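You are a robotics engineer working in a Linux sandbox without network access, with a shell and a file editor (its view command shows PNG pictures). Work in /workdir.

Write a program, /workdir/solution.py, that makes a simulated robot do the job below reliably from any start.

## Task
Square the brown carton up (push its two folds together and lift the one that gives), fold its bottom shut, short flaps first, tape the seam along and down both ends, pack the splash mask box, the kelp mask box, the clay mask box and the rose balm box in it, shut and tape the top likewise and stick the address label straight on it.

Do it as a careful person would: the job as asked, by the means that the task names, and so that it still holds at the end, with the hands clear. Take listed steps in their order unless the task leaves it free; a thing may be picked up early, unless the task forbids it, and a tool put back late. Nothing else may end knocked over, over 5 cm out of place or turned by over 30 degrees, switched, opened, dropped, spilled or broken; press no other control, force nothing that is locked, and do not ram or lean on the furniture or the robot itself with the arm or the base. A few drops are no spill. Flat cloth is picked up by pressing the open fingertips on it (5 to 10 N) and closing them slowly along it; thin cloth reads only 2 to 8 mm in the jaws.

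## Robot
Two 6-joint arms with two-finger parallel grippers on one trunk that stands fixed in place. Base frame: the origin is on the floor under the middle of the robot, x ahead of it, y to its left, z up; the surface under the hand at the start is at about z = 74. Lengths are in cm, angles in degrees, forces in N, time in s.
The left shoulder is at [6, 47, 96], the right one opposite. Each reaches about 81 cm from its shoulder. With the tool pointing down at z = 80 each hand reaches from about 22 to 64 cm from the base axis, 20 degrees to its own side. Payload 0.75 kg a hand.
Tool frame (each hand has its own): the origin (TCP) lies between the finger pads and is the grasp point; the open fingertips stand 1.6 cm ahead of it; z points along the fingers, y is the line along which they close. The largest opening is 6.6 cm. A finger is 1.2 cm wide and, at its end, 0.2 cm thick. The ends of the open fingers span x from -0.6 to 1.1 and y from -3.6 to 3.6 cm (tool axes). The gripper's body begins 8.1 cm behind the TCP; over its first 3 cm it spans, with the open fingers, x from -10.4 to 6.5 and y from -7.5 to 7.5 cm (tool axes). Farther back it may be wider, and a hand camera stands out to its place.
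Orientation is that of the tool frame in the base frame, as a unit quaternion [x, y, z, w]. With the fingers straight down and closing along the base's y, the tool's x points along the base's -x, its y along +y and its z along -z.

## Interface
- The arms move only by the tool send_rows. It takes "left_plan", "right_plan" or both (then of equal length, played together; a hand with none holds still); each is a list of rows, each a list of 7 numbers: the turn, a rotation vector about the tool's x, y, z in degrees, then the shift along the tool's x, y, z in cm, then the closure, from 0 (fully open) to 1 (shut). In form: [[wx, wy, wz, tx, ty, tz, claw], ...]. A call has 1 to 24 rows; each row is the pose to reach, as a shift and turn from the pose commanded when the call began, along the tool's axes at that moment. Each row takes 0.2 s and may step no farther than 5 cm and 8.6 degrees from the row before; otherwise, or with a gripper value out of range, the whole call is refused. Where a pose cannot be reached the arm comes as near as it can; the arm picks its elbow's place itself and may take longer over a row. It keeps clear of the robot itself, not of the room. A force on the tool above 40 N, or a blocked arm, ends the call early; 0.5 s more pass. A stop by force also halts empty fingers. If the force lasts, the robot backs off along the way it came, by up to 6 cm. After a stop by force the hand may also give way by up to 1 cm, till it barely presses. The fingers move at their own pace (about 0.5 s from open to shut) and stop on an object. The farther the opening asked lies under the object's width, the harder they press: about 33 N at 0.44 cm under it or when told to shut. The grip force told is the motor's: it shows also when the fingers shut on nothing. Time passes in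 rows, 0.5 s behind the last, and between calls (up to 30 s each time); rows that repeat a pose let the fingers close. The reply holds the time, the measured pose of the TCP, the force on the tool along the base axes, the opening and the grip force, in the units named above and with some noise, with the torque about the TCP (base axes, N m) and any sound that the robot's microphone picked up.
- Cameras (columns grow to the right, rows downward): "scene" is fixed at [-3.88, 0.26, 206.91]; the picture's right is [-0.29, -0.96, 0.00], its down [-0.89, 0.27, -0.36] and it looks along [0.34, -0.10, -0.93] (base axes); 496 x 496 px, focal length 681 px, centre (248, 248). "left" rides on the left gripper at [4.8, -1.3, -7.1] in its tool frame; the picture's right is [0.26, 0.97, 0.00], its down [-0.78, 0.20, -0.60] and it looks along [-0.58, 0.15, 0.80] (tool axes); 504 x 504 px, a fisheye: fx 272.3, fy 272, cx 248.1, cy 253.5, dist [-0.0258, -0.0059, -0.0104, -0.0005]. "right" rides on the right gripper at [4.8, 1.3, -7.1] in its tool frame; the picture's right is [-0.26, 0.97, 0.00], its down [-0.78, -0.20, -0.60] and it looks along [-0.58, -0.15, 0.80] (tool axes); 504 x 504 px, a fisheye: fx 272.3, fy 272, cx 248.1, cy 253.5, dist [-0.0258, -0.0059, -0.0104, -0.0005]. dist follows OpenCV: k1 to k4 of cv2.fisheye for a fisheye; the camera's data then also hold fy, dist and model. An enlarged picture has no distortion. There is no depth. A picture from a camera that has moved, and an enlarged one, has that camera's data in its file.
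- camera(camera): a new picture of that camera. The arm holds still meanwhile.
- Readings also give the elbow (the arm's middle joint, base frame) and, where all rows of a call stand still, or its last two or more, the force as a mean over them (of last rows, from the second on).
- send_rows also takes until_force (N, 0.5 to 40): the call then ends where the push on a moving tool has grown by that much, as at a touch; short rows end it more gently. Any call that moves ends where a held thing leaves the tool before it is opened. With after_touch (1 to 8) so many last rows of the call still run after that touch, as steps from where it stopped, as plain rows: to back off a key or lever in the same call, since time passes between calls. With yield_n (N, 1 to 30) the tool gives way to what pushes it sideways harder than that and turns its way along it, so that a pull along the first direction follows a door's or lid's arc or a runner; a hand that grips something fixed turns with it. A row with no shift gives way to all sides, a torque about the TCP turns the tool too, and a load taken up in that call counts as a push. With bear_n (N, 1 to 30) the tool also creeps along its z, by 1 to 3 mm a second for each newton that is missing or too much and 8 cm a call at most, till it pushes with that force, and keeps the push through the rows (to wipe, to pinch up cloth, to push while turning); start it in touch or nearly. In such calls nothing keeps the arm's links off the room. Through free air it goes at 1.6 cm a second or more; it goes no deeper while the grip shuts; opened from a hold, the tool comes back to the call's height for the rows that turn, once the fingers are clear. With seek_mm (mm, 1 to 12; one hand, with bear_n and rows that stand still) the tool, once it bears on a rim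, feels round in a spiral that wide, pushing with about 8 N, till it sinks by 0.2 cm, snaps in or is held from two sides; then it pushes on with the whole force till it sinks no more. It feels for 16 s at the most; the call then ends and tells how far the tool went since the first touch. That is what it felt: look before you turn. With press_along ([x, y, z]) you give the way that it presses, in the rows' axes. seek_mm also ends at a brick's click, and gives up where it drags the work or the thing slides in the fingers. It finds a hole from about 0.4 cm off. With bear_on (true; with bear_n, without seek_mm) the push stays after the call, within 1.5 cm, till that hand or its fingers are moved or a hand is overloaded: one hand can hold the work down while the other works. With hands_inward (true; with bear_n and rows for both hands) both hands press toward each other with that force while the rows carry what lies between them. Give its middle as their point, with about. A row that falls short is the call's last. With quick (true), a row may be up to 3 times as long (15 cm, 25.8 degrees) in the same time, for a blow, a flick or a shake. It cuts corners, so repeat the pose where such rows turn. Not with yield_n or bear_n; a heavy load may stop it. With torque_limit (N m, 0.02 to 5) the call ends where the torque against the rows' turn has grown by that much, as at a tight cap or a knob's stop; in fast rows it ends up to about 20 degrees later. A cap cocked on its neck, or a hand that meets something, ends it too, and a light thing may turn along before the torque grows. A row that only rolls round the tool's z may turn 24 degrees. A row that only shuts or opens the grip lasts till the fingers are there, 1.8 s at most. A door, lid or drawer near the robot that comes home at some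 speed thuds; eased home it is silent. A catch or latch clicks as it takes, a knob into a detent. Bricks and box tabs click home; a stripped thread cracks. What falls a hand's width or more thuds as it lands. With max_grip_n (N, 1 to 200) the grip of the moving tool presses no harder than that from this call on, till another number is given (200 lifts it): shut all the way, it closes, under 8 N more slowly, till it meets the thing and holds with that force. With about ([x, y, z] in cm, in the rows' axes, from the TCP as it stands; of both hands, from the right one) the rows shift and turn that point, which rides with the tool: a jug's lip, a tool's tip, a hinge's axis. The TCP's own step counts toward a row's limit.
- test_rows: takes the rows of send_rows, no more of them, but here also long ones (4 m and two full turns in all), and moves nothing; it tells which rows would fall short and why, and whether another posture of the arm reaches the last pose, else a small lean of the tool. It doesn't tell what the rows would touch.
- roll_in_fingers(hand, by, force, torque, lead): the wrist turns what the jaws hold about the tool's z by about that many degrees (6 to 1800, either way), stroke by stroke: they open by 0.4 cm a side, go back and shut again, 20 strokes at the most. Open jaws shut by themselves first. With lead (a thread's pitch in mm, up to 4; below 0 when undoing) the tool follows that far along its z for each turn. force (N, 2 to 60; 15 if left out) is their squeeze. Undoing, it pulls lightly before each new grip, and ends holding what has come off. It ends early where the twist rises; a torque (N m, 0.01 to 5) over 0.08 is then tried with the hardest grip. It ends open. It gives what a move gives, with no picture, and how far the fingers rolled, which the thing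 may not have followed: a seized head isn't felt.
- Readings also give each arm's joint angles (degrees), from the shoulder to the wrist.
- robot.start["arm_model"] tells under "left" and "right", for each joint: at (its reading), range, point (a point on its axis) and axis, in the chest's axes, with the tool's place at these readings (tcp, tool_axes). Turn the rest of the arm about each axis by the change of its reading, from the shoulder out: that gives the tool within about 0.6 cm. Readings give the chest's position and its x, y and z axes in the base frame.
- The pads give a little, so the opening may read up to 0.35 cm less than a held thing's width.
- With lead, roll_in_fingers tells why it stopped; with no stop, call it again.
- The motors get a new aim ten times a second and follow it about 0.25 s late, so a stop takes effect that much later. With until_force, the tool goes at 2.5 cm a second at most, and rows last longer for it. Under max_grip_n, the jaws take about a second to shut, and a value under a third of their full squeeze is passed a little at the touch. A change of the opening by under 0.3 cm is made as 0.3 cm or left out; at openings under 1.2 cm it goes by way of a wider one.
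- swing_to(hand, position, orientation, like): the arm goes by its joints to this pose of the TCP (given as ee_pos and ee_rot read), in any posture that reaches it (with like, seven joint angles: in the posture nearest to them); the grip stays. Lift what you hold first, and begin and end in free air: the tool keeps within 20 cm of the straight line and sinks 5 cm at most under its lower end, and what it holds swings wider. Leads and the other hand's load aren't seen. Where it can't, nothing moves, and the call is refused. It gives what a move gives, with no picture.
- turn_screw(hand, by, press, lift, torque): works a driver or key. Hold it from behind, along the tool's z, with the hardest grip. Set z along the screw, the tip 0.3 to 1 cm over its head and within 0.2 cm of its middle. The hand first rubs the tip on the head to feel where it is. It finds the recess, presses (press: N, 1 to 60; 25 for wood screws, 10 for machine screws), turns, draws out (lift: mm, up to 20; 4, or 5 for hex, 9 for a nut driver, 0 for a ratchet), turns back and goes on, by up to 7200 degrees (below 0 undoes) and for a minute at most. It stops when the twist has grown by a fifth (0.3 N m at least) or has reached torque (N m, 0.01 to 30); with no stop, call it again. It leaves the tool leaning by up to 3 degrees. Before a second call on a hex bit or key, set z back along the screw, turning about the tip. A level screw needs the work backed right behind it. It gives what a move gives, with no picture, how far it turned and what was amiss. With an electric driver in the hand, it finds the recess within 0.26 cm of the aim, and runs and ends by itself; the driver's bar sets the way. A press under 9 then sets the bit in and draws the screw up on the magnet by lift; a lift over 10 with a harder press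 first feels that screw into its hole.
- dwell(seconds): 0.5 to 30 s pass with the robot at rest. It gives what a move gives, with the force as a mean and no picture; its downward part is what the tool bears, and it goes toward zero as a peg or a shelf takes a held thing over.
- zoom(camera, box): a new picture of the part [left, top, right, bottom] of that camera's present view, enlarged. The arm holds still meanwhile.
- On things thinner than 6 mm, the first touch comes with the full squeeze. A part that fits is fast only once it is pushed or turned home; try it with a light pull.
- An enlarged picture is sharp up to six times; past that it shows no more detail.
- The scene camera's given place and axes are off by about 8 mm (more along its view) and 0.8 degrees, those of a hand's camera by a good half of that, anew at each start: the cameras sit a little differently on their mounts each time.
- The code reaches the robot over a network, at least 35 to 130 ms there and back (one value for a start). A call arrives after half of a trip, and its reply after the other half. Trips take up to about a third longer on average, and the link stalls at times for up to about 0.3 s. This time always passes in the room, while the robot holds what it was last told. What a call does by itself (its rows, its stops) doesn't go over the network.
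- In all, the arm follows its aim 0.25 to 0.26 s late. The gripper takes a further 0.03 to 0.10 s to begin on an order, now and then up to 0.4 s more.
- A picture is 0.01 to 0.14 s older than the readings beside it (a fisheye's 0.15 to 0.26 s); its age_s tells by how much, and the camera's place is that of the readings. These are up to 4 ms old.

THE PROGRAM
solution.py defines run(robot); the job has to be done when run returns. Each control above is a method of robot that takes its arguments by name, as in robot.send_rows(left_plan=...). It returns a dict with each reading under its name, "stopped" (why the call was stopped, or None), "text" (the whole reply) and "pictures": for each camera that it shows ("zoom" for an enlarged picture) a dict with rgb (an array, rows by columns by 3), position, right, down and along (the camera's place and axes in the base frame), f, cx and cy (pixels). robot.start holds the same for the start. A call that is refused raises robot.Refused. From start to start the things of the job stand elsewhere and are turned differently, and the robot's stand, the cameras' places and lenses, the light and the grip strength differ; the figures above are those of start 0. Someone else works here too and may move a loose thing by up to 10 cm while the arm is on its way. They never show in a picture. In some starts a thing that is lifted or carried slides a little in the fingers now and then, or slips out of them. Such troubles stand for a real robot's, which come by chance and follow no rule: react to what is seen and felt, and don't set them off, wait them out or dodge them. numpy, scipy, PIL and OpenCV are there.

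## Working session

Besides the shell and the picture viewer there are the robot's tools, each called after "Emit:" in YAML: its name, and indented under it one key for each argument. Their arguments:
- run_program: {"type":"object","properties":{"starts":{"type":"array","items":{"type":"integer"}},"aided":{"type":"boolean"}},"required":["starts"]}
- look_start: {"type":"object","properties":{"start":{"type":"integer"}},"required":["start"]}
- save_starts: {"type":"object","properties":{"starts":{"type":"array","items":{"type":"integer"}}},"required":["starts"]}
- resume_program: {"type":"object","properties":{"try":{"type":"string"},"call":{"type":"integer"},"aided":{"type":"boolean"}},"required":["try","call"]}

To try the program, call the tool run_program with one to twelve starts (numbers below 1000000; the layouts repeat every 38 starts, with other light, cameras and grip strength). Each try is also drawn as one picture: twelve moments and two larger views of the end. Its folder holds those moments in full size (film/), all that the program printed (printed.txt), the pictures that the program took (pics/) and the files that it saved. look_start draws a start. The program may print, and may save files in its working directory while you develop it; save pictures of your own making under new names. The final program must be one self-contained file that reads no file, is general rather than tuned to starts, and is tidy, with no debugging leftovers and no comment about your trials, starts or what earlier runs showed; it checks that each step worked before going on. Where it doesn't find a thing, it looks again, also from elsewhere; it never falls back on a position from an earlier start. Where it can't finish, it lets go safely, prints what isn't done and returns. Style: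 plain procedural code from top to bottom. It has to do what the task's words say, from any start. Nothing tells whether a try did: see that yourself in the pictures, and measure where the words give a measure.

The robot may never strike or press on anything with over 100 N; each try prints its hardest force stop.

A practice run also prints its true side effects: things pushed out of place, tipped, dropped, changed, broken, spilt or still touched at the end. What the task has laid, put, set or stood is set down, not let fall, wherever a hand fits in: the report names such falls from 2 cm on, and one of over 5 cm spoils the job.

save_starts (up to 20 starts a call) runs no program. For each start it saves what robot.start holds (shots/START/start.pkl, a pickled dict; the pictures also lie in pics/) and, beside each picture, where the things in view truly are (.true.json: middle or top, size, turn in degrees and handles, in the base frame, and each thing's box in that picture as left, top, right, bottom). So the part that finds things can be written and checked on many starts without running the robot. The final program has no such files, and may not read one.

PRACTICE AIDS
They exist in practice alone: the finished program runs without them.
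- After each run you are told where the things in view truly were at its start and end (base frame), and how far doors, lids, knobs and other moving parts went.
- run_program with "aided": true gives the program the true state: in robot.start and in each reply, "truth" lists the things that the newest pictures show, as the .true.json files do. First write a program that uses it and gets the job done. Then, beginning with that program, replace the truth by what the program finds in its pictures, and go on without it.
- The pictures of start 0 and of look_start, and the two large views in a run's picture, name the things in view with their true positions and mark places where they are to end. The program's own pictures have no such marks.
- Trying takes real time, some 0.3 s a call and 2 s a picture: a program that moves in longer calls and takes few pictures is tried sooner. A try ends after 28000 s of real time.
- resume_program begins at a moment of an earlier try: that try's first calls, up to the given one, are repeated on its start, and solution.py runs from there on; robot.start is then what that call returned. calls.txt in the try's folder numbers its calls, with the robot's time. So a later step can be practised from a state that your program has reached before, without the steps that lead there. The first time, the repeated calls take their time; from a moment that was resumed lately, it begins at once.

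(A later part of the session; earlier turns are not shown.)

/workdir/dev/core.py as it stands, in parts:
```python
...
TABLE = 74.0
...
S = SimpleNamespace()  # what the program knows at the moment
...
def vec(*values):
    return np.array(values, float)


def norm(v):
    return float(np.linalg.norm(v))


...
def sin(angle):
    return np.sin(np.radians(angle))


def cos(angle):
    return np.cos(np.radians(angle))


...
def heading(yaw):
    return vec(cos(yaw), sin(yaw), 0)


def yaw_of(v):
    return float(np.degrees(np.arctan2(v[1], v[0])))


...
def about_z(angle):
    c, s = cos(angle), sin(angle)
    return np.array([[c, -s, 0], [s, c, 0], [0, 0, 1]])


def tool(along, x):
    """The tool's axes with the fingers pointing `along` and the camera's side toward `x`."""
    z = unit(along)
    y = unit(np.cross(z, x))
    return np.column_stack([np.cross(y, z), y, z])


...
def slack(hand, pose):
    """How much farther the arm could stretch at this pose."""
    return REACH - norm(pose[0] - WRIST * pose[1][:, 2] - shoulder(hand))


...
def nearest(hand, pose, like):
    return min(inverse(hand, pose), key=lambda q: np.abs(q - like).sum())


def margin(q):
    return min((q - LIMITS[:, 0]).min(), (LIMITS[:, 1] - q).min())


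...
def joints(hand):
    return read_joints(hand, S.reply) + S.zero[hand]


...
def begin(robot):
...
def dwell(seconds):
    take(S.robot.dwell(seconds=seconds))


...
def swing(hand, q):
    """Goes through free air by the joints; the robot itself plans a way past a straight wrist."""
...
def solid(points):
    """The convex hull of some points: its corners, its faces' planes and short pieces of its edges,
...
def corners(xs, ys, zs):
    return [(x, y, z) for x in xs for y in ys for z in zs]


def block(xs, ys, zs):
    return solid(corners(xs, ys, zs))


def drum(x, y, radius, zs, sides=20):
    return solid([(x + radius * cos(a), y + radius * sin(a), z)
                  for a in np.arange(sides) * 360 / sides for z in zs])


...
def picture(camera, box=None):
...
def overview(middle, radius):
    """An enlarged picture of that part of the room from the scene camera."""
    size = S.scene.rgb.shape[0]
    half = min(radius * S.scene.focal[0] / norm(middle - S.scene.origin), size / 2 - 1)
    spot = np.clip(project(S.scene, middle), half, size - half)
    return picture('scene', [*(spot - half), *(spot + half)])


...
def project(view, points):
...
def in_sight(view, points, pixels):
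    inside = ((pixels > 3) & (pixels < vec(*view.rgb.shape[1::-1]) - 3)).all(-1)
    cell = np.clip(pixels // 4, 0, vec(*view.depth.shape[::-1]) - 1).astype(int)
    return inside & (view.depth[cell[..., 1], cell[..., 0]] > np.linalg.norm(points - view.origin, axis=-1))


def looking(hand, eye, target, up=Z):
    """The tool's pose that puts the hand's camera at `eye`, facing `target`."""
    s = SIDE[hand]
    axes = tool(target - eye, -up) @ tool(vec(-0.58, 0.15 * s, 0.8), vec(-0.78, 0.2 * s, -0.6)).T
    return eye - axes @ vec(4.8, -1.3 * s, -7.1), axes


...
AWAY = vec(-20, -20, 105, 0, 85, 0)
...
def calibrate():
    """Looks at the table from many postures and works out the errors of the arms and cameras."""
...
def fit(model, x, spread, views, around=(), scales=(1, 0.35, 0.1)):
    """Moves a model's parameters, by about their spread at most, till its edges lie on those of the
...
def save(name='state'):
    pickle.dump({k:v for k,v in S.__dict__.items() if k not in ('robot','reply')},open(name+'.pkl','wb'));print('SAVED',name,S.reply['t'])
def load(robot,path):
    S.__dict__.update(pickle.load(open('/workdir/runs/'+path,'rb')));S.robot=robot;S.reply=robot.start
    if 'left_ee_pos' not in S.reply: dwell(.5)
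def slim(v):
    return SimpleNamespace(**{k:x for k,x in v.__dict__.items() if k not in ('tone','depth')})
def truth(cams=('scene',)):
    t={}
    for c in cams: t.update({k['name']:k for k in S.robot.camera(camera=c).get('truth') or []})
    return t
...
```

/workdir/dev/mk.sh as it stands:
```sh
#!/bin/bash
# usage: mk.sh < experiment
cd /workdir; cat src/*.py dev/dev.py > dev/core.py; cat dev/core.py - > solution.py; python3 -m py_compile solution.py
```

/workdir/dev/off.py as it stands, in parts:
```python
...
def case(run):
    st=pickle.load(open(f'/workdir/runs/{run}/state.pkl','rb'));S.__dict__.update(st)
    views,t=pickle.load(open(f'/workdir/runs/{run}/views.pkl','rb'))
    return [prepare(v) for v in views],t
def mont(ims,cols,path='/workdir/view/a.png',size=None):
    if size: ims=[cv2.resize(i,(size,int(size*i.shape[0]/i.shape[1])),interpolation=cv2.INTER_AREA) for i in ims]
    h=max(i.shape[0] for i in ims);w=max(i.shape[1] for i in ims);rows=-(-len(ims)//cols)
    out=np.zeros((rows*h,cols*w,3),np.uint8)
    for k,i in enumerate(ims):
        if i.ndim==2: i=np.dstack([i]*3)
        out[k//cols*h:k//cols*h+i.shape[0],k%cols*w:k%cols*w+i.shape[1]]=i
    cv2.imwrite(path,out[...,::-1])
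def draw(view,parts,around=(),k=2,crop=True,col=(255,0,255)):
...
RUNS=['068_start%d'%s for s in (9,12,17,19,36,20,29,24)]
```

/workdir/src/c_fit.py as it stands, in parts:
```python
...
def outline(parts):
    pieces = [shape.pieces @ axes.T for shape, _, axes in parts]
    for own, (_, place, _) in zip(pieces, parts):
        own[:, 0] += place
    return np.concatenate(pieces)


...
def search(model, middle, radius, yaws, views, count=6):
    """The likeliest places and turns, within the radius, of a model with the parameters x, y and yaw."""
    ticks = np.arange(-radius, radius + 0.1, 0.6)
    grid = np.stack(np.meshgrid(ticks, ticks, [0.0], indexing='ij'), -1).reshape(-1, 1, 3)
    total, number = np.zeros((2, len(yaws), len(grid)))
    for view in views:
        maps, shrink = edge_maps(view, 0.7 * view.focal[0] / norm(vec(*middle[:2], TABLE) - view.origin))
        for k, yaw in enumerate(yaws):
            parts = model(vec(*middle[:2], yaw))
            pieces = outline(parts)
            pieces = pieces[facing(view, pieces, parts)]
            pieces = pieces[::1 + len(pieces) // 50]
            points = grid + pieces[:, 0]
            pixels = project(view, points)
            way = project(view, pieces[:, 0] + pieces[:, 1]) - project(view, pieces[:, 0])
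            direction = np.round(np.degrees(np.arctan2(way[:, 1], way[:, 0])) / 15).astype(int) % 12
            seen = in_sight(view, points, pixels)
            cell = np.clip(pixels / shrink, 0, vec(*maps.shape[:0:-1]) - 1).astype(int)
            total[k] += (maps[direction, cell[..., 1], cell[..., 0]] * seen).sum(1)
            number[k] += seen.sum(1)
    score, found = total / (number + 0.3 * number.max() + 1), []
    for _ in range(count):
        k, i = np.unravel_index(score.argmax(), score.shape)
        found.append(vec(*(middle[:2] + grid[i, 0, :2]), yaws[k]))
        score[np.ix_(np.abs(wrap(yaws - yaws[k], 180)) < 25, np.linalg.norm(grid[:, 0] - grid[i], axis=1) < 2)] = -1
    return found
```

View /workdir/view/a.png

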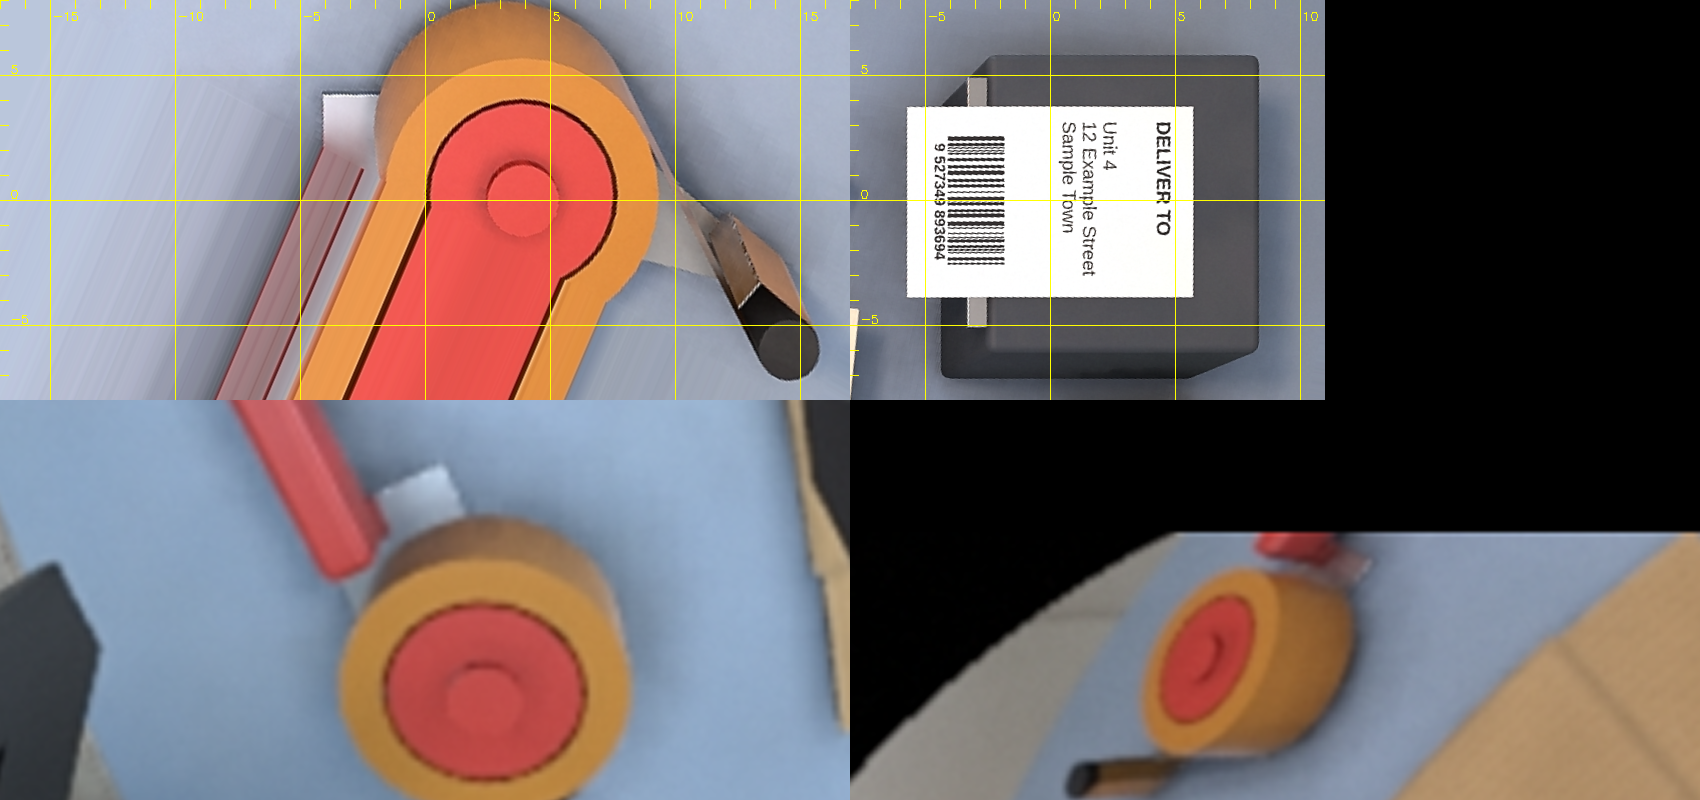

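```bash
cd /workdir && cat > /tmp/t6.py <<'E'
exec(open('dev/off.py').read())
def scaled(s,k):
    k=vec(*k);P=s.pieces.copy();P[:,:2]*=k;pl=s.planes.copy();pl[:,3]*=np.linalg.norm(pl[:,:3]*k,axis=1)
    return SimpleNamespace(corners=s.corners*k,planes=pl,pieces=P)
D1=drum(0,0,5.45,(-2.4,2.4),18);D2=drum(0,0,3.8,(-2.4,2.4),14);D3=drum(0,0,1.2,(-2.4,2.4),12);H=block((-6.2,6.2),(-1.05,1.05),(-1.5,1.5))
def gun(x):
    p=vec(x[0],x[1],76.9+x[3]);M=about_z(x[2]);r,rh,rz,ha,hb,hz,hl,hw,hh,qa,qb,qh,r2=x[4:]
    return [(scaled(D1,(r/5.45,r/5.45,rh/2.4)),p+M@vec(3,.85,rz),M),(scaled(D2,(r2/3.8,r2/3.8,(rh+.05)/2.4)),p+M@vec(3,.85,rz),M),(scaled(H,(hl/6.2,hw/1.05,hh/1.5)),p+M@vec(ha,hb,hz),M),(scaled(D3,(1,1,qh/2.4)),p+M@vec(qa,qb,rz),M)]
ims=[]
print('x y yaw z | r rh rz ha hb hz hl hw hh qa qb qh r2')
for run in RUNS:
    v,t=case(run);T=t['red tape gun']
    x=vec(*T['centre'][:2],T['yaw'],0,5.45,2.4,0,-9.2,-1.7,0,6.2,1.05,1.5,14.15,-5.1,2.4,3.8)
    x,s=fit(gun,x,[.8,.8,2,.3]+[1e-3]*13,v)
    x,s=fit(gun,x,[.1,.1,.05,.1,.1,.2,.01]+[.25]*10,v,scales=(1,.3))
    print(x[:4]-vec(*T['centre'][:2],T['yaw'],0),x[4:],round(s,2))
    O=vec(*T['centre'])
    if run in RUNS[:1]+RUNS[5:6]:
        for b in sorted(v[2:],key=lambda x:norm(x.origin-O)+100*(not in_sight(x,O[None],project(x,O[None]))[0]))[:2]+v[:1]: ims.append(draw(b,gun(x),k=4))
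mont(ims,3,size=500)
E
python3 /tmp/t6.py
```

```text
x y yaw z | r rh rz ha hb hz hl hw hh qa qb qh r2
[ 0.41  0.09 -1.4   0.01] [ 5.36  2.42 -0.   -9.19 -2.09 -0.05  6.38  0.81  1.49 13.83 -4.92  2.4   3.93] 0.71Traceback (most recent call last):
  File "/tmp/t6.py", line 12, in <module>
    v,t=case(run);T=t['red tape gun']
                    ~^^^^^^^^^^^^^^^^
KeyError: 'red tape gun'
```

View /workdir/view/a.png

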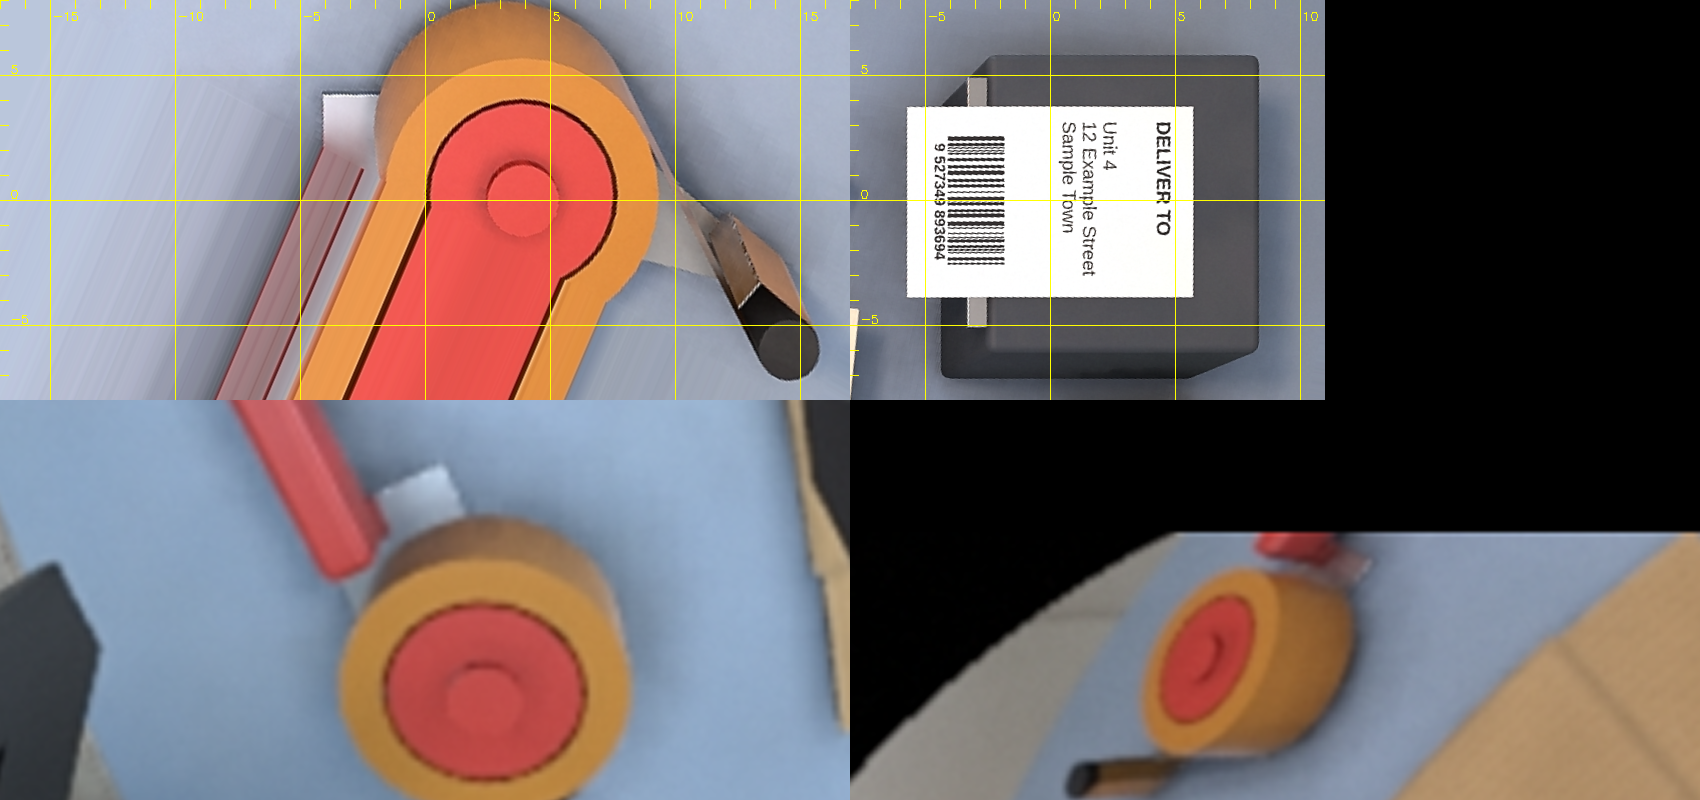

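```bash
cd /workdir && cat >> dev/off.py <<'E'
import json
def truth0(s):
    t={}
    for f in glob.glob(f'/workdir/shots/{s%38}/pics/000_*.true.json'): t.update({k['name']:k for k in json.load(open(f))['things']})
    return t
E
sed -i "s/v,t=case(run);T=t\['red tape gun'\]/v,t=case(run);T={**truth0(int(run[9:])),**t}.get('red tape gun')\n    if not T: continue/" /tmp/t6.py; python3 /tmp/t6.py
```

```text
x y yaw z | r rh rz ha hb hz hl hw hh qa qb qh r2
[ 0.41  0.09 -1.4   0.01] [ 5.36  2.42 -0.   -9.19 -2.09 -0.05  6.38  0.81  1.49 13.83 -4.92  2.4   3.93] 0.71
[ 0.19  0.46 -2.74 -0.23] [ 5.45  2.43 -0.   -9.1  -2.02 -0.09  6.27  1.38  1.34 13.83 -4.69  2.4   3.91] 0.63
[ 0.69  0.67 -0.22 -0.1 ] [ 5.43  2.38  0.   -9.27 -1.88 -0.1   6.22  1.06  1.37 13.53 -5.    2.4   3.93] 0.68
[ 0.87  0.58 -2.73 -0.09] [ 5.37  2.5  -0.   -9.21 -1.68  0.01  6.44  0.43  1.74 13.99 -4.97  2.4   3.88] 0.63
[ 0.83  0.21 -3.09  0.05] [ 5.44  2.34 -0.   -9.31 -2.04 -0.05  6.31  1.47  1.38 14.1  -5.11  2.4   3.94] 0.67
[ 0.02  0.58 -2.49  0.85] [ 5.41  2.41 -0.   -9.18 -1.69  0.17  6.18  0.93  1.71 14.01 -5.12  2.4   3.9 ] 0.62
[ 0.06  0.05 -0.28 -0.09] [ 5.43  2.38  0.   -9.42 -1.81 -0.08  6.49  1.1   1.36 13.98 -5.26  2.4   3.92] 0.64
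```

View /workdir/view/a.png

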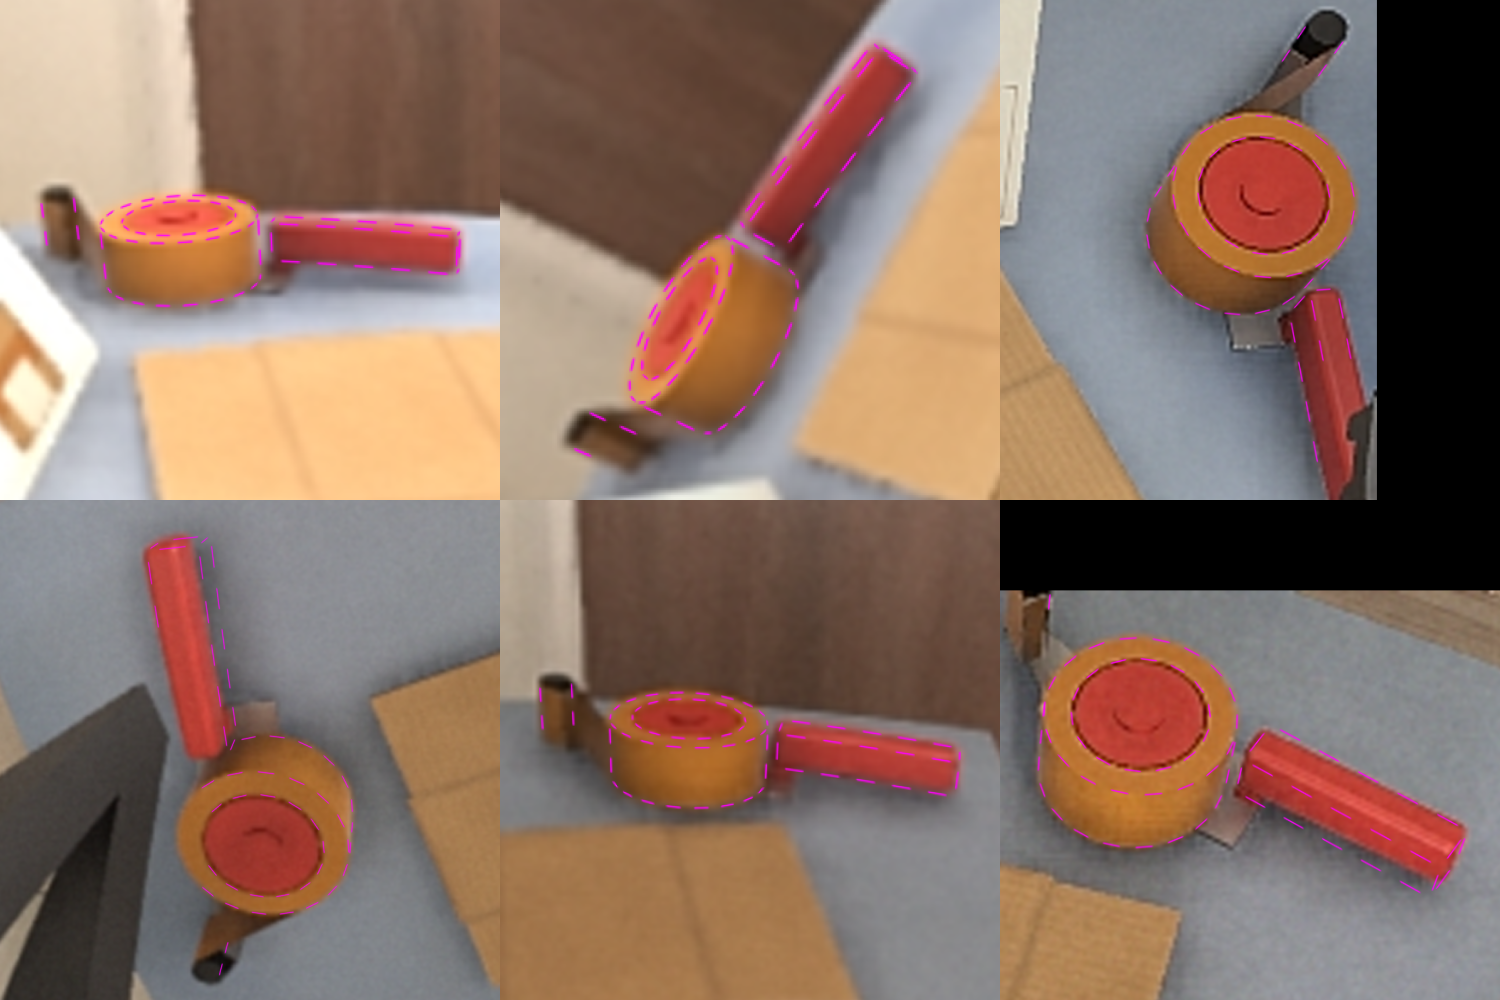

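```bash
cd /workdir
cat dev/lay.py; cat > /tmp/lay2.py <<'E'
exec(open('dev/off.py').read())
import matplotlib;matplotlib.use('Agg')
E
python3 /tmp/lay2.py 2>&1 | tail -1; python3 - <<'E'
exec(open('/workdir/dev/off.py').read())
for s in range(38):
    t=truth0(s);f=lambda n:('%3.0f %3.0f %4.0f'%(*t[n]['centre'][:2],t[n]['yaw'])) if n in t else '      -     '
    print('%2d'%s,' | '.join(f(n) for n in ('brown carton','label feeder','splash mask box','kelp mask box','clay mask box','rose balm box','red tape gun','carton leaflet')))
E
```

```text
import sys,json,glob
sys.path.insert(0,'/workdir/dev')
from lib import *
W=np.full((5*300,8*250,3),255,np.uint8)
for s in range(38):
    t={}
    for f in glob.glob(f'/workdir/shots/{s}/pics/000_*.true.json'):
        for k in json.load(open(f))['things']: t[k['name']]=k
    ox,oy=(s%8)*250,(s//8)*300
    px=lambda p:(int(ox+105-p[1]*2.1),int(oy+280-p[0]*3*0.7-40))
    def rect(c,yaw,a0,a1,b,col):
        u=azel(yaw,0)[:2];v=V(-u[1],u[0]);c=V(*c[:2])
        cv2.fillPoly(W,[np.array([px(c+u*a+v*k*b) for a,k in ((a0,1),(a1,1),(a1,-1),(a0,-1))])],col)
    for h in (47,-47): cv2.circle(W[oy:oy+300,ox:ox+250],tuple(np.subtract(px((6,h)),(ox,oy)).tolist()),int(60*2.1),(200,200,200))
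    cv2.putText(W,str(s),(ox+5,oy+60),0,.6,(0,0,0))
    c=t.get('brown carton')
    if c: rect(c['centre'],c['yaw'],-11,25.9,12.95,(90,150,200))
    for n,col in (('splash mask box',(230,180,90)),('kelp mask box',(40,140,40)),('clay mask box',(120,220,230)),('rose balm box',(180,130,250)),('label feeder',(50,50,50)),('red tape gun',(0,0,220))):
        if n in t: k=t[n];rect(k['centre'],k['yaw'],-k['size'][0]/2,k['size'][0]/2,k['size'][1]/2,col)
    if 'small pink bowl' in t: y=t['small pink bowl']['centre'];cv2.line(W,px((y[0]-11.2,y[1]-11.7)),px((80,y[1]-11.7)),(0,160,0));cv2.line(W,px((y[0]-11.2,y[1]-11.7)),px((y[0]-11.2,-60)),(0,160,0))
    cv2.circle(W,px((46,-3)),2,(0,0,255),-1)
    f=t.get('label feeder');print(s,c and (c['centre'][:2],c['yaw']),'F',f and (f['centre'][:2],f['yaw']),[n.split()[0] for n in ('splash mask box','kelp mask box','clay mask box','rose balm box') if n not in t])
cv2.imwrite('/workdir/view/a.png',np.vstack([W[i*300+40:i*300+230] for i in range(5)]))
ModuleNotFoundError: No module named 'matplotlib'
 0  37 -20  -78 |  56  14 -104 |  35  -3   -2 |  61 -10   71 |  35   9   40 |  31  23   79 |       -      |       -     
 1  47 -12 -111 |       -      |  34  21   95 |  55   8    1 |  43  31   88 |  53  18 -179 |       -      |       -     
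 2  41  -8  -90 |  55  23  -90 |  36  10    0 |  54   9  -61 |  44  32 -104 |  31  25  108 |       -      |       -     
 3  41 -12 -101 |  51  27  -90 |  34   9   11 |  63   6  107 |  35  29  -79 |  32  19   73 |       -      |       -     
 4  46 -23  -90 |  60   8  -90 |  35  -6 -160 |  63  -6  -36 |  49  18  155 |  38   5  -17 |       -      |       -     
 5  46 -20  -88 |  57  16  -88 |  38   4  -17 |  54   4 -171 |  42  19  178 |  29  16   43 |       -      |       -     
 6       -      |       -      |  37  -7    5 |  57  -5 -158 |  46  11  -65 |  32   5 -165 |       -      |       -     
 7  45  -8  -78 |  62  26  -72 |  46  17  -41 |  66  14  175 |  46  32 -174 |  32  26  -23 |       -      |       -     
 8  48 -16  -70 |  65  16  -98 |  41   2   -3 |  59   3  167 |  43  12  -59 |  33  13  109 |       -      |       -     
 9  45 -33  -79 |  57   7  -96 |  37 -12   -5 |  58  -8  170 |  43   3  -45 |  33  10 -100 |       -      |       -     
10  52 -25  -72 |  59  12  -80 |  40  -7    6 |  60  -4  -63 |  46   3  173 |  44  12  -98 |       -      |       -     
11  41  -9 -103 |  53  23  -80 |  36  10    0 |  51  10  -16 |  32  19   63 |  38  28    7 |       -      |       -     
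12       -      |       -      |  43   3   -2 |  60   5  178 |  57  22   19 |  48  13  165 |       -      |       -     
13  41  -7  -69 |  60  32  -79 |  46  12    5 |  62  18 -155 |  45  27  112 |  36  22  -65 |       -      |       -     
14  45  -6  -74 |  52  29  -99 |  33  19   80 |  64  16 -100 |  48  15   52 |  35  34  129 |       -      |       -     
15  40 -10  -53 |  56  26  -85 |  40  16 -112 |  62   8   92 |  38  29  -22 |  30  18  -94 |       -      |       -     
16  40 -21  -94 |  58  16  -80 |  38  -1    2 |  59 -10  -84 |  37   7  164 |  42  18  -97 |  46 -57   17 |       -     
17  41  -8  -90 |  55  23  -90 |  36  10    0 |  59  10  -82 |  43  16  -96 |  41  25  -36 |       -      |       -     
18  40 -18 -100 |  60  14  -79 |  45  -1  -10 |  60  -3 -114 |  46  10   40 |  30  14  -66 |       -      |       -     
19  35  -9  -66 |  51  25  -96 |  34   9   12 |  63  16 -105 |  31  18   22 |  34  29  -23 |       -      |       -     
20  54 -20  -81 |       -      |  35   6  108 |  52   8   -4 |  46  19  -11 |  33  22  -93 |       -      |       -     
21       -      |  65  13  -90 |  52  -1  157 |  53  17   62 |  40  19  176 |  38   8   62 |       -      |       -     
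22       -      |  60  13  -90 |  41  -0    0 |  58  -0    0 |  44   9  -63 |  34  19  -24 |       -      |       -     
23  45 -10  -74 |       -      |  38  11  171 |  58   9  -11 |  48  22  -22 |  36  26   24 |       -      |       -     
24  46  -3  -90 |  60  28  -90 |  48  17   78 |  65  14  129 |  47  33 -170 |  32  23   86 |       -      |       -     
25  45 -14  -83 |       -      |  42   2    2 |  61   8  177 |  43  18  -38 |  34  17    9 |       -      |       -     
26  40 -14  -88 |  58  19  -93 |  39   5  -27 |  59   4 -127 |  31  18  -63 |  41  21   76 |       -      |       -     
27       -      |  66  23  -93 |  39  10  -11 |  64   9  -75 |  46  30   -1 |  53  16 -172 |       -      |       -     
28  44 -16 -103 |  56  20  -91 |  39  26  170 |  57   6 -168 |  41  14  165 |  41   3 -127 |       -      |       -     
29       -      |       -      |  37 -10  -17 |  69 -22   58 |  38   0  113 |  51   6  125 |       -      |       -     
30  35 -17  -91 |  58  13 -102 |  34   3  146 |  61  -6   21 |  49   1   -8 |  38  16  167 |       -      |       -     
31  42 -10  -85 |  55  26  -81 |  37   8  172 |  55  10 -154 |  34  17    6 |  31  27  119 |       -      |       -     
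32  42 -12  -76 |  57  25  -68 |  42  14  -87 |  54   9    7 |  42  28   89 |  31  18 -123 |       -      |       -     
33  44  -7  -86 |  60  31  -95 |  50  16 -161 |  64  13  -83 |  42  32  180 |  33  34  -70 |       -      |       -     
34       -      |  54  15  -93 |  35  -2   11 |  50  -0   28 |  37  10   12 |  37  19 -151 |       -      |       -     
35  43 -21  -85 |       -      |  38   4  163 |  56  -3   -8 |  45  18   -7 |  34  17  132 |       -      |  75 -23  -85
36       -      |  60   8  -90 |  38  -7  166 |  45  17 -108 |  46   2   40 |  34  16  -60 |       -      |       -     
37  52 -25  -76 |  60   9 -101 |  44  -4  -16 |  60  -7   -3 |  44   9  -50 |  46  18   -4 |       -      |       -     
```

```bash
cd /workdir && ls runs/066_start24 runs/053_start24 | head -30; for r in 053 055; do echo "== $r"; sed -n '/^def run/,$p' runs/${r}_start24/solution.py 2>/dev/null; done; grep -h "mid" runs/055_start24/printed.txt | tail -2
```

```text
runs/053_start24:
calls.txt
film
film.png
pics
printed.txt
solution.py
state.pkl

runs/066_start24:
calls.txt
film
film.png
pics
printed.txt
solution.py
== 053
def run(robot):
    load(robot,'/workdir/runs/050_start24/state.pkl')
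    mid,M=carton('start');u=unit(M[:,0]*V(1,1,0));n=np.cross(Z,u)
    T={h:frame(-Z+n*.45+s*u*.17,y=-u) for h,s in SIDE.items()}
    def tip(h,a,r,o=.3):
        i=SIDE[h]*u;H=mid-i*11.2+Z*5.2+n*3.5;c,s=np.cos(np.radians(a)),np.sin(np.radians(a))
        return H+r*(Z*c+i*s)+o*(Z*s-i*c)-T[h][:,2]*1.6-T[h][:,0]*.25,T[h]
    def go(seq,**kw): both(*[[tip(h,*s) for s in seq] for h in SIDE],**kw)
    go([(0,10,4),(25,9,0),(55,6)]);settle('left','right')
    def up(): go([(120,4.5),(90,5),(50,5.5),(30,7)],step=2)
    go([(90,5),(120,4.7)],step=1)
    for a,r in ((135,4.6),(150,4.6),(165,4.7),(175,5)):
        go([(a,r)],step=.6,hold=1)
        for h in SIDE: status(h)
        carton(f'at{a}')
        if g.r['stopped']: break
    go([(160,4.7)],step=.6)
    for t in (10,30,60):
        for k in range(max(1,t//30)): take(robot.dwell(seconds=min(t,30)))
        carton('held');up();carton('rest')
        if t<60: go([(90,5),(120,4.7),(160,4.7)],step=1)
    go([(0,10,4)]);take(robot.dwell(seconds=30));carton('rest30')
    save()
== 055
def run(robot):
    load(robot,'/workdir/runs/054_start24/turned.pkl')
    mid,M=carton('free');d=unit(-M[:,0]*V(1,1,0));n=np.cross(d,Z)
    T={'left':frame(-Z-d*.55-n*.15,y=n),'right':frame(-Z+n*.45,y=n)}
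    def tip(h,a,r,o=.4):
        i=-SIDE[h]*n;H=mid-i*7.6+Z*5.55;c,s=np.cos(np.radians(a)),np.sin(np.radians(a))
        return H+r*(Z*c+i*s)+o*(Z*s-i*c)-T[h][:,2]*1.6-T[h][:,0]*.25,T[h]
    for h in SIDE:
        T[h]=best(h,tip(h,0,9,3)[0],[T[h],T[h]@FLIP])[0]
    def go(seq,**kw): return both(*[[tip(h,*s) for s in seq] for h in SIDE],**kw)
    go([(0,10,4),(0,5.7,2)]);settle('left','right');go([(0,5.7,.5)])
    for a0,a1 in ((0,30),(30,60),(60,90),(90,98)):
        ok=servo([{h:tip(h,a,np.interp(a,[50,90],[5.7,5])) for h in SIDE} for a in np.linspace(a0,a1,5)[1:]],13)
        for h in SIDE: status(h,str(g.push[h]))
        carton(f'at{a1}')
        if not ok or g.ang.get('bf',90)<a1-45: return
    save('pressed')
    take(robot.dwell(seconds=30))
    relax('left','right')
    go([(a,np.interp(a,[50,90],[5.7,5])) for a in np.linspace(90,20,7)],step=2)
    go([(20,10,2)])
    mid,M=carton('rest')
    move('right',V(36,-35,108),down(0),claw=0)
    Tl=frame(-Z-d*.6,y=n);Tl=best('left',mid+Z*8,[Tl,Tl@FLIP])[0]
    top=mid+Z*5.75;p=top+d*6-Tl[:,2]*1.6
    move('left',p+Z*8,Tl,claw=0);settle('left');pic('left')
    for z in (5,4,3,2,1,.3,-.3,-.5):
        F=correct('left',22);send({'left':route('left',[(p+Z*z,Tl)],1)},push={'left':F});status('left',str(g.push['left']))
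    carton('held',('scene','left'))
    save()
rest 433.8 mid [41.4 -8.5 87.1] u [ 0.86 -0.52  0.  ] v [ 0.  0. -1.] th 88.3 bf=53 bk=53 bl=88 br=88 tk=2 tl=0 tr=0 
held 450.1 mid [41.3 -8.6 87.1] u [ 0.86 -0.51 -0.  ] v [-0.  0. -1.] th 88.3 bf=90 bk=90 bl=90 br=90 tk=1 tl=0 
```

```bash
cd /workdir && python3 - <<'E'
s=open('src/c_fit.py').read()
old=s[s.index("            points = grid + pieces[:, 0]"):s.index("            seen = in_sight(view, points, pixels)")]
new='''            points = grid + pieces[:, 0]
            pixels = project(view, points)
            way = project(view, points + pieces[:, 1]) - pixels
            direction = np.round(np.degrees(np.arctan2(way[..., 1], way[..., 0])) / 15).astype(int) % 12
'''
s=s.replace(old,new)
s=s.replace("""    ticks = np.arange(-radius, radius + 0.1, 0.6)
    grid = np.stack(np.meshgrid(ticks, ticks, [0.0], indexing='ij'), -1).reshape(-1, 1, 3)
""","""    ticks = np.arange(-radius, radius + 0.1, 0.6)
    grid = np.array([[(x, y, 0)] for x in ticks for y in ticks if np.hypot(x, y) <= radius])
""")
open('src/c_fit.py','w').write(s)
E
cat > src/d_things.py <<'E'


# ---------------------------------------------------------------- the things of the job

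def placed(parts, place, axes):
    return [(shape, place + axes @ own, axes @ own_axes) for shape, own, own_axes in parts]


def rigid(*shapes):
    return [(shape, np.zeros(3), np.eye(3)) for shape in shapes]


def cuboid(length, breadth, height):
    return block((-length / 2, length / 2), (-breadth / 2, breadth / 2), (-height / 2, height / 2))


CARD, LENGTH, BREADTH, FLAP = 0.37, 22.0, 14.9, 7.55
HINGE = (5.55, 5.2)  # from the carton's middle to the creases of its long and its short flaps
WALLS = [cuboid(size + CARD, CARD, 2 * hinge) for size, hinge in zip((LENGTH, BREADTH), HINGE)]
FLAPS = [block((0.3 - size / 2, size / 2 - 0.3), (-CARD / 2, CARD / 2), (0, FLAP)) for size in (LENGTH, BREADTH)]
OPEN, SHUT = (0,) * 4, (90,) * 4


def carton_parts(corner, upper, lower):
    """Walls, upper flaps and lower flaps round the carton's middle, with x along it and z through it;
    each four begin at -y and go round by +x."""
    half, side = LENGTH / 2 * X, BREADTH / 2 * heading(corner)
    rim = [-half - side, half - side, half + side, side - half]
    walls, flaps = [], {1: [], -1: []}
    for k in range(4):
        axes = about_z(yaw_of(rim[(k + 1) % 4] - rim[k]))
        middle = (rim[k] + rim[(k + 1) % 4] - CARD * axes[:, 1]) / 2
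        walls.append((WALLS[k % 2], middle, axes))
        for end, angle in ((1, upper[k]), (-1, lower[k])):
            along = end * Z * cos(angle) + axes[:, 1] * sin(angle)
            flaps[end].append((FLAPS[k % 2], middle + end * HINGE[k % 2] * Z, tool(along, axes[:, 0])))
    return walls + flaps[1] + flaps[-1]


def lying(corner):
    """The carton on its side, with the middle of the wall that it lies on for its origin."""
    return placed(carton_parts(corner, OPEN, OPEN), BREADTH / 2 * vec(cos(corner), 0, sin(corner)) + CARD * Z,
                  np.column_stack([X, Z, -Y]))


BOXES = {'splash mask box': (15, 4.7, 4.7), 'kelp mask box': (10.5, 5.5, 3.6),
         'rose balm box': (7.8, 4.8, 3.2), 'clay mask box': (5.6, 5.6, 4.6)}
LABEL = cuboid(7.6, 11.4, 0.03)
LABEL_ON_FEEDER = vec(0, -2.6, 7.5)
ROLLER, ROLLER_RADIUS = vec(11.15, -5.95, 0), 1.2
GUN = rigid(drum(0, 0, 5.45, (-2.4, 2.4), 18), drum(0, 0, 3.9, (-2.45, 2.45), 14),
            drum(*ROLLER[:2], ROLLER_RADIUS, (-2.4, 2.4), 12),
            solid(corners((-18.4, -6), (-3.6, -1.5), (-0.9, 0.9)) + corners((-18.4, -6), (-3.1, -2), (-1.4, 1.4))))
# each thing's parts, how high its origin lies over the table, and the turns to try in looking for it
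SHAPES = {'carton': (lying(2), 0, np.arange(-150, -29, 3.0)),
          'feeder': (rigid(block((-6, 6), (-5.6, 5.6), (0, 7.45))) + [(LABEL, LABEL_ON_FEEDER, np.eye(3))],
                     0, np.arange(-150, -29, 6.0)),
          'gun': (GUN, 2.9, np.arange(-60, 61, 4.0)),
          **{name: (rigid(cuboid(*size)), size[2] / 2, np.arange(0, 180, 6.0 if size[0] > 10 else 9.0))
             for name, size in BOXES.items()}}


def on_table(name, x):
    """A thing's pose, given its x, y and yaw."""
    return vec(x[0], x[1], S.table + SHAPES[name][1]), about_z(x[2])


def model_of(name):
    return lambda x: placed(SHAPES[name][0], *on_table(name, x))


def others(*names):
    return [part for name, parts in S.parts.items() if name not in names for part in parts]


def note(name, x):
    S.spot[name], S.parts[name] = x, model_of(name)(x)


def cloud(parts):
    return np.vstack([outline(parts)[:, 0]] + [place + shape.corners @ axes.T for shape, place, axes in parts])


def gaps(points, parts):
    """How far each point is from the nearest of the parts, at the least."""
    gap = np.full(points.shape[:-1], np.inf)
    for shape, place, axes in parts:
        gap = np.minimum(gap, ((points - place) @ (axes @ shape.planes[:, :3].T) + shape.planes[:, 3]).max(-1))
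    return gap


def find(name, zones, views):
    """Searches zones of the table, each a middle, a radius and the pictures to use, for a thing."""
    model, around, results = model_of(name), others(name), [(None, 0)]
    for middle, radius, pictures in zones:
        for guess in search(model, middle, radius, SHAPES[name][2], pictures):
            x, support = fit(model, guess, (0.5, 0.5, 4), views, around, (1, 0.2))
            if np.mean(gaps(cloud(model(x)), around) < 0.3) < 0.1:
                results.append((x, support))
    return max(results, key=lambda result: result[1])
E
dev/mk.sh <<'E'
def run(robot):
    begin(robot);S.table=TABLE
    v=calibrate()
    w=[overview(vec(48,y,TABLE),30) for y in (20,-20,-58)]
    t=truth()
    for eye,target in ((vec(35,-55,116),vec(48,-58,74)),(vec(45,-45,112),vec(48,-58,74))):
        p=looking('right',eye,target,X);q=nearest('right',p,joints('right'));print(q,slack('right',p))
        swing('right',q);dwell(.5);w.append(picture('right'))
    t.update(truth(('right',)))
    g=vec(*t['red tape gun']['centre'])
    for d in ((-14,0,24),(0,12,22),(0,-12,22),(5,0,25),(-8,14,16),(-8,-14,16)):
        p=looking('right',g+vec(*d),g+vec(-3,0,0),X);q=nearest('right',p,joints('right'));print(q,slack('right',p))
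        if slack('right',p)>0 and margin(q)>0: swing('right',q);dwell(.5);w.append(picture('right'))
    swing('right',AWAY)
    pickle.dump(([slim(x) for x in v+w],t),open('views.pkl','wb'));save()
E
```

```text
(no output)
```

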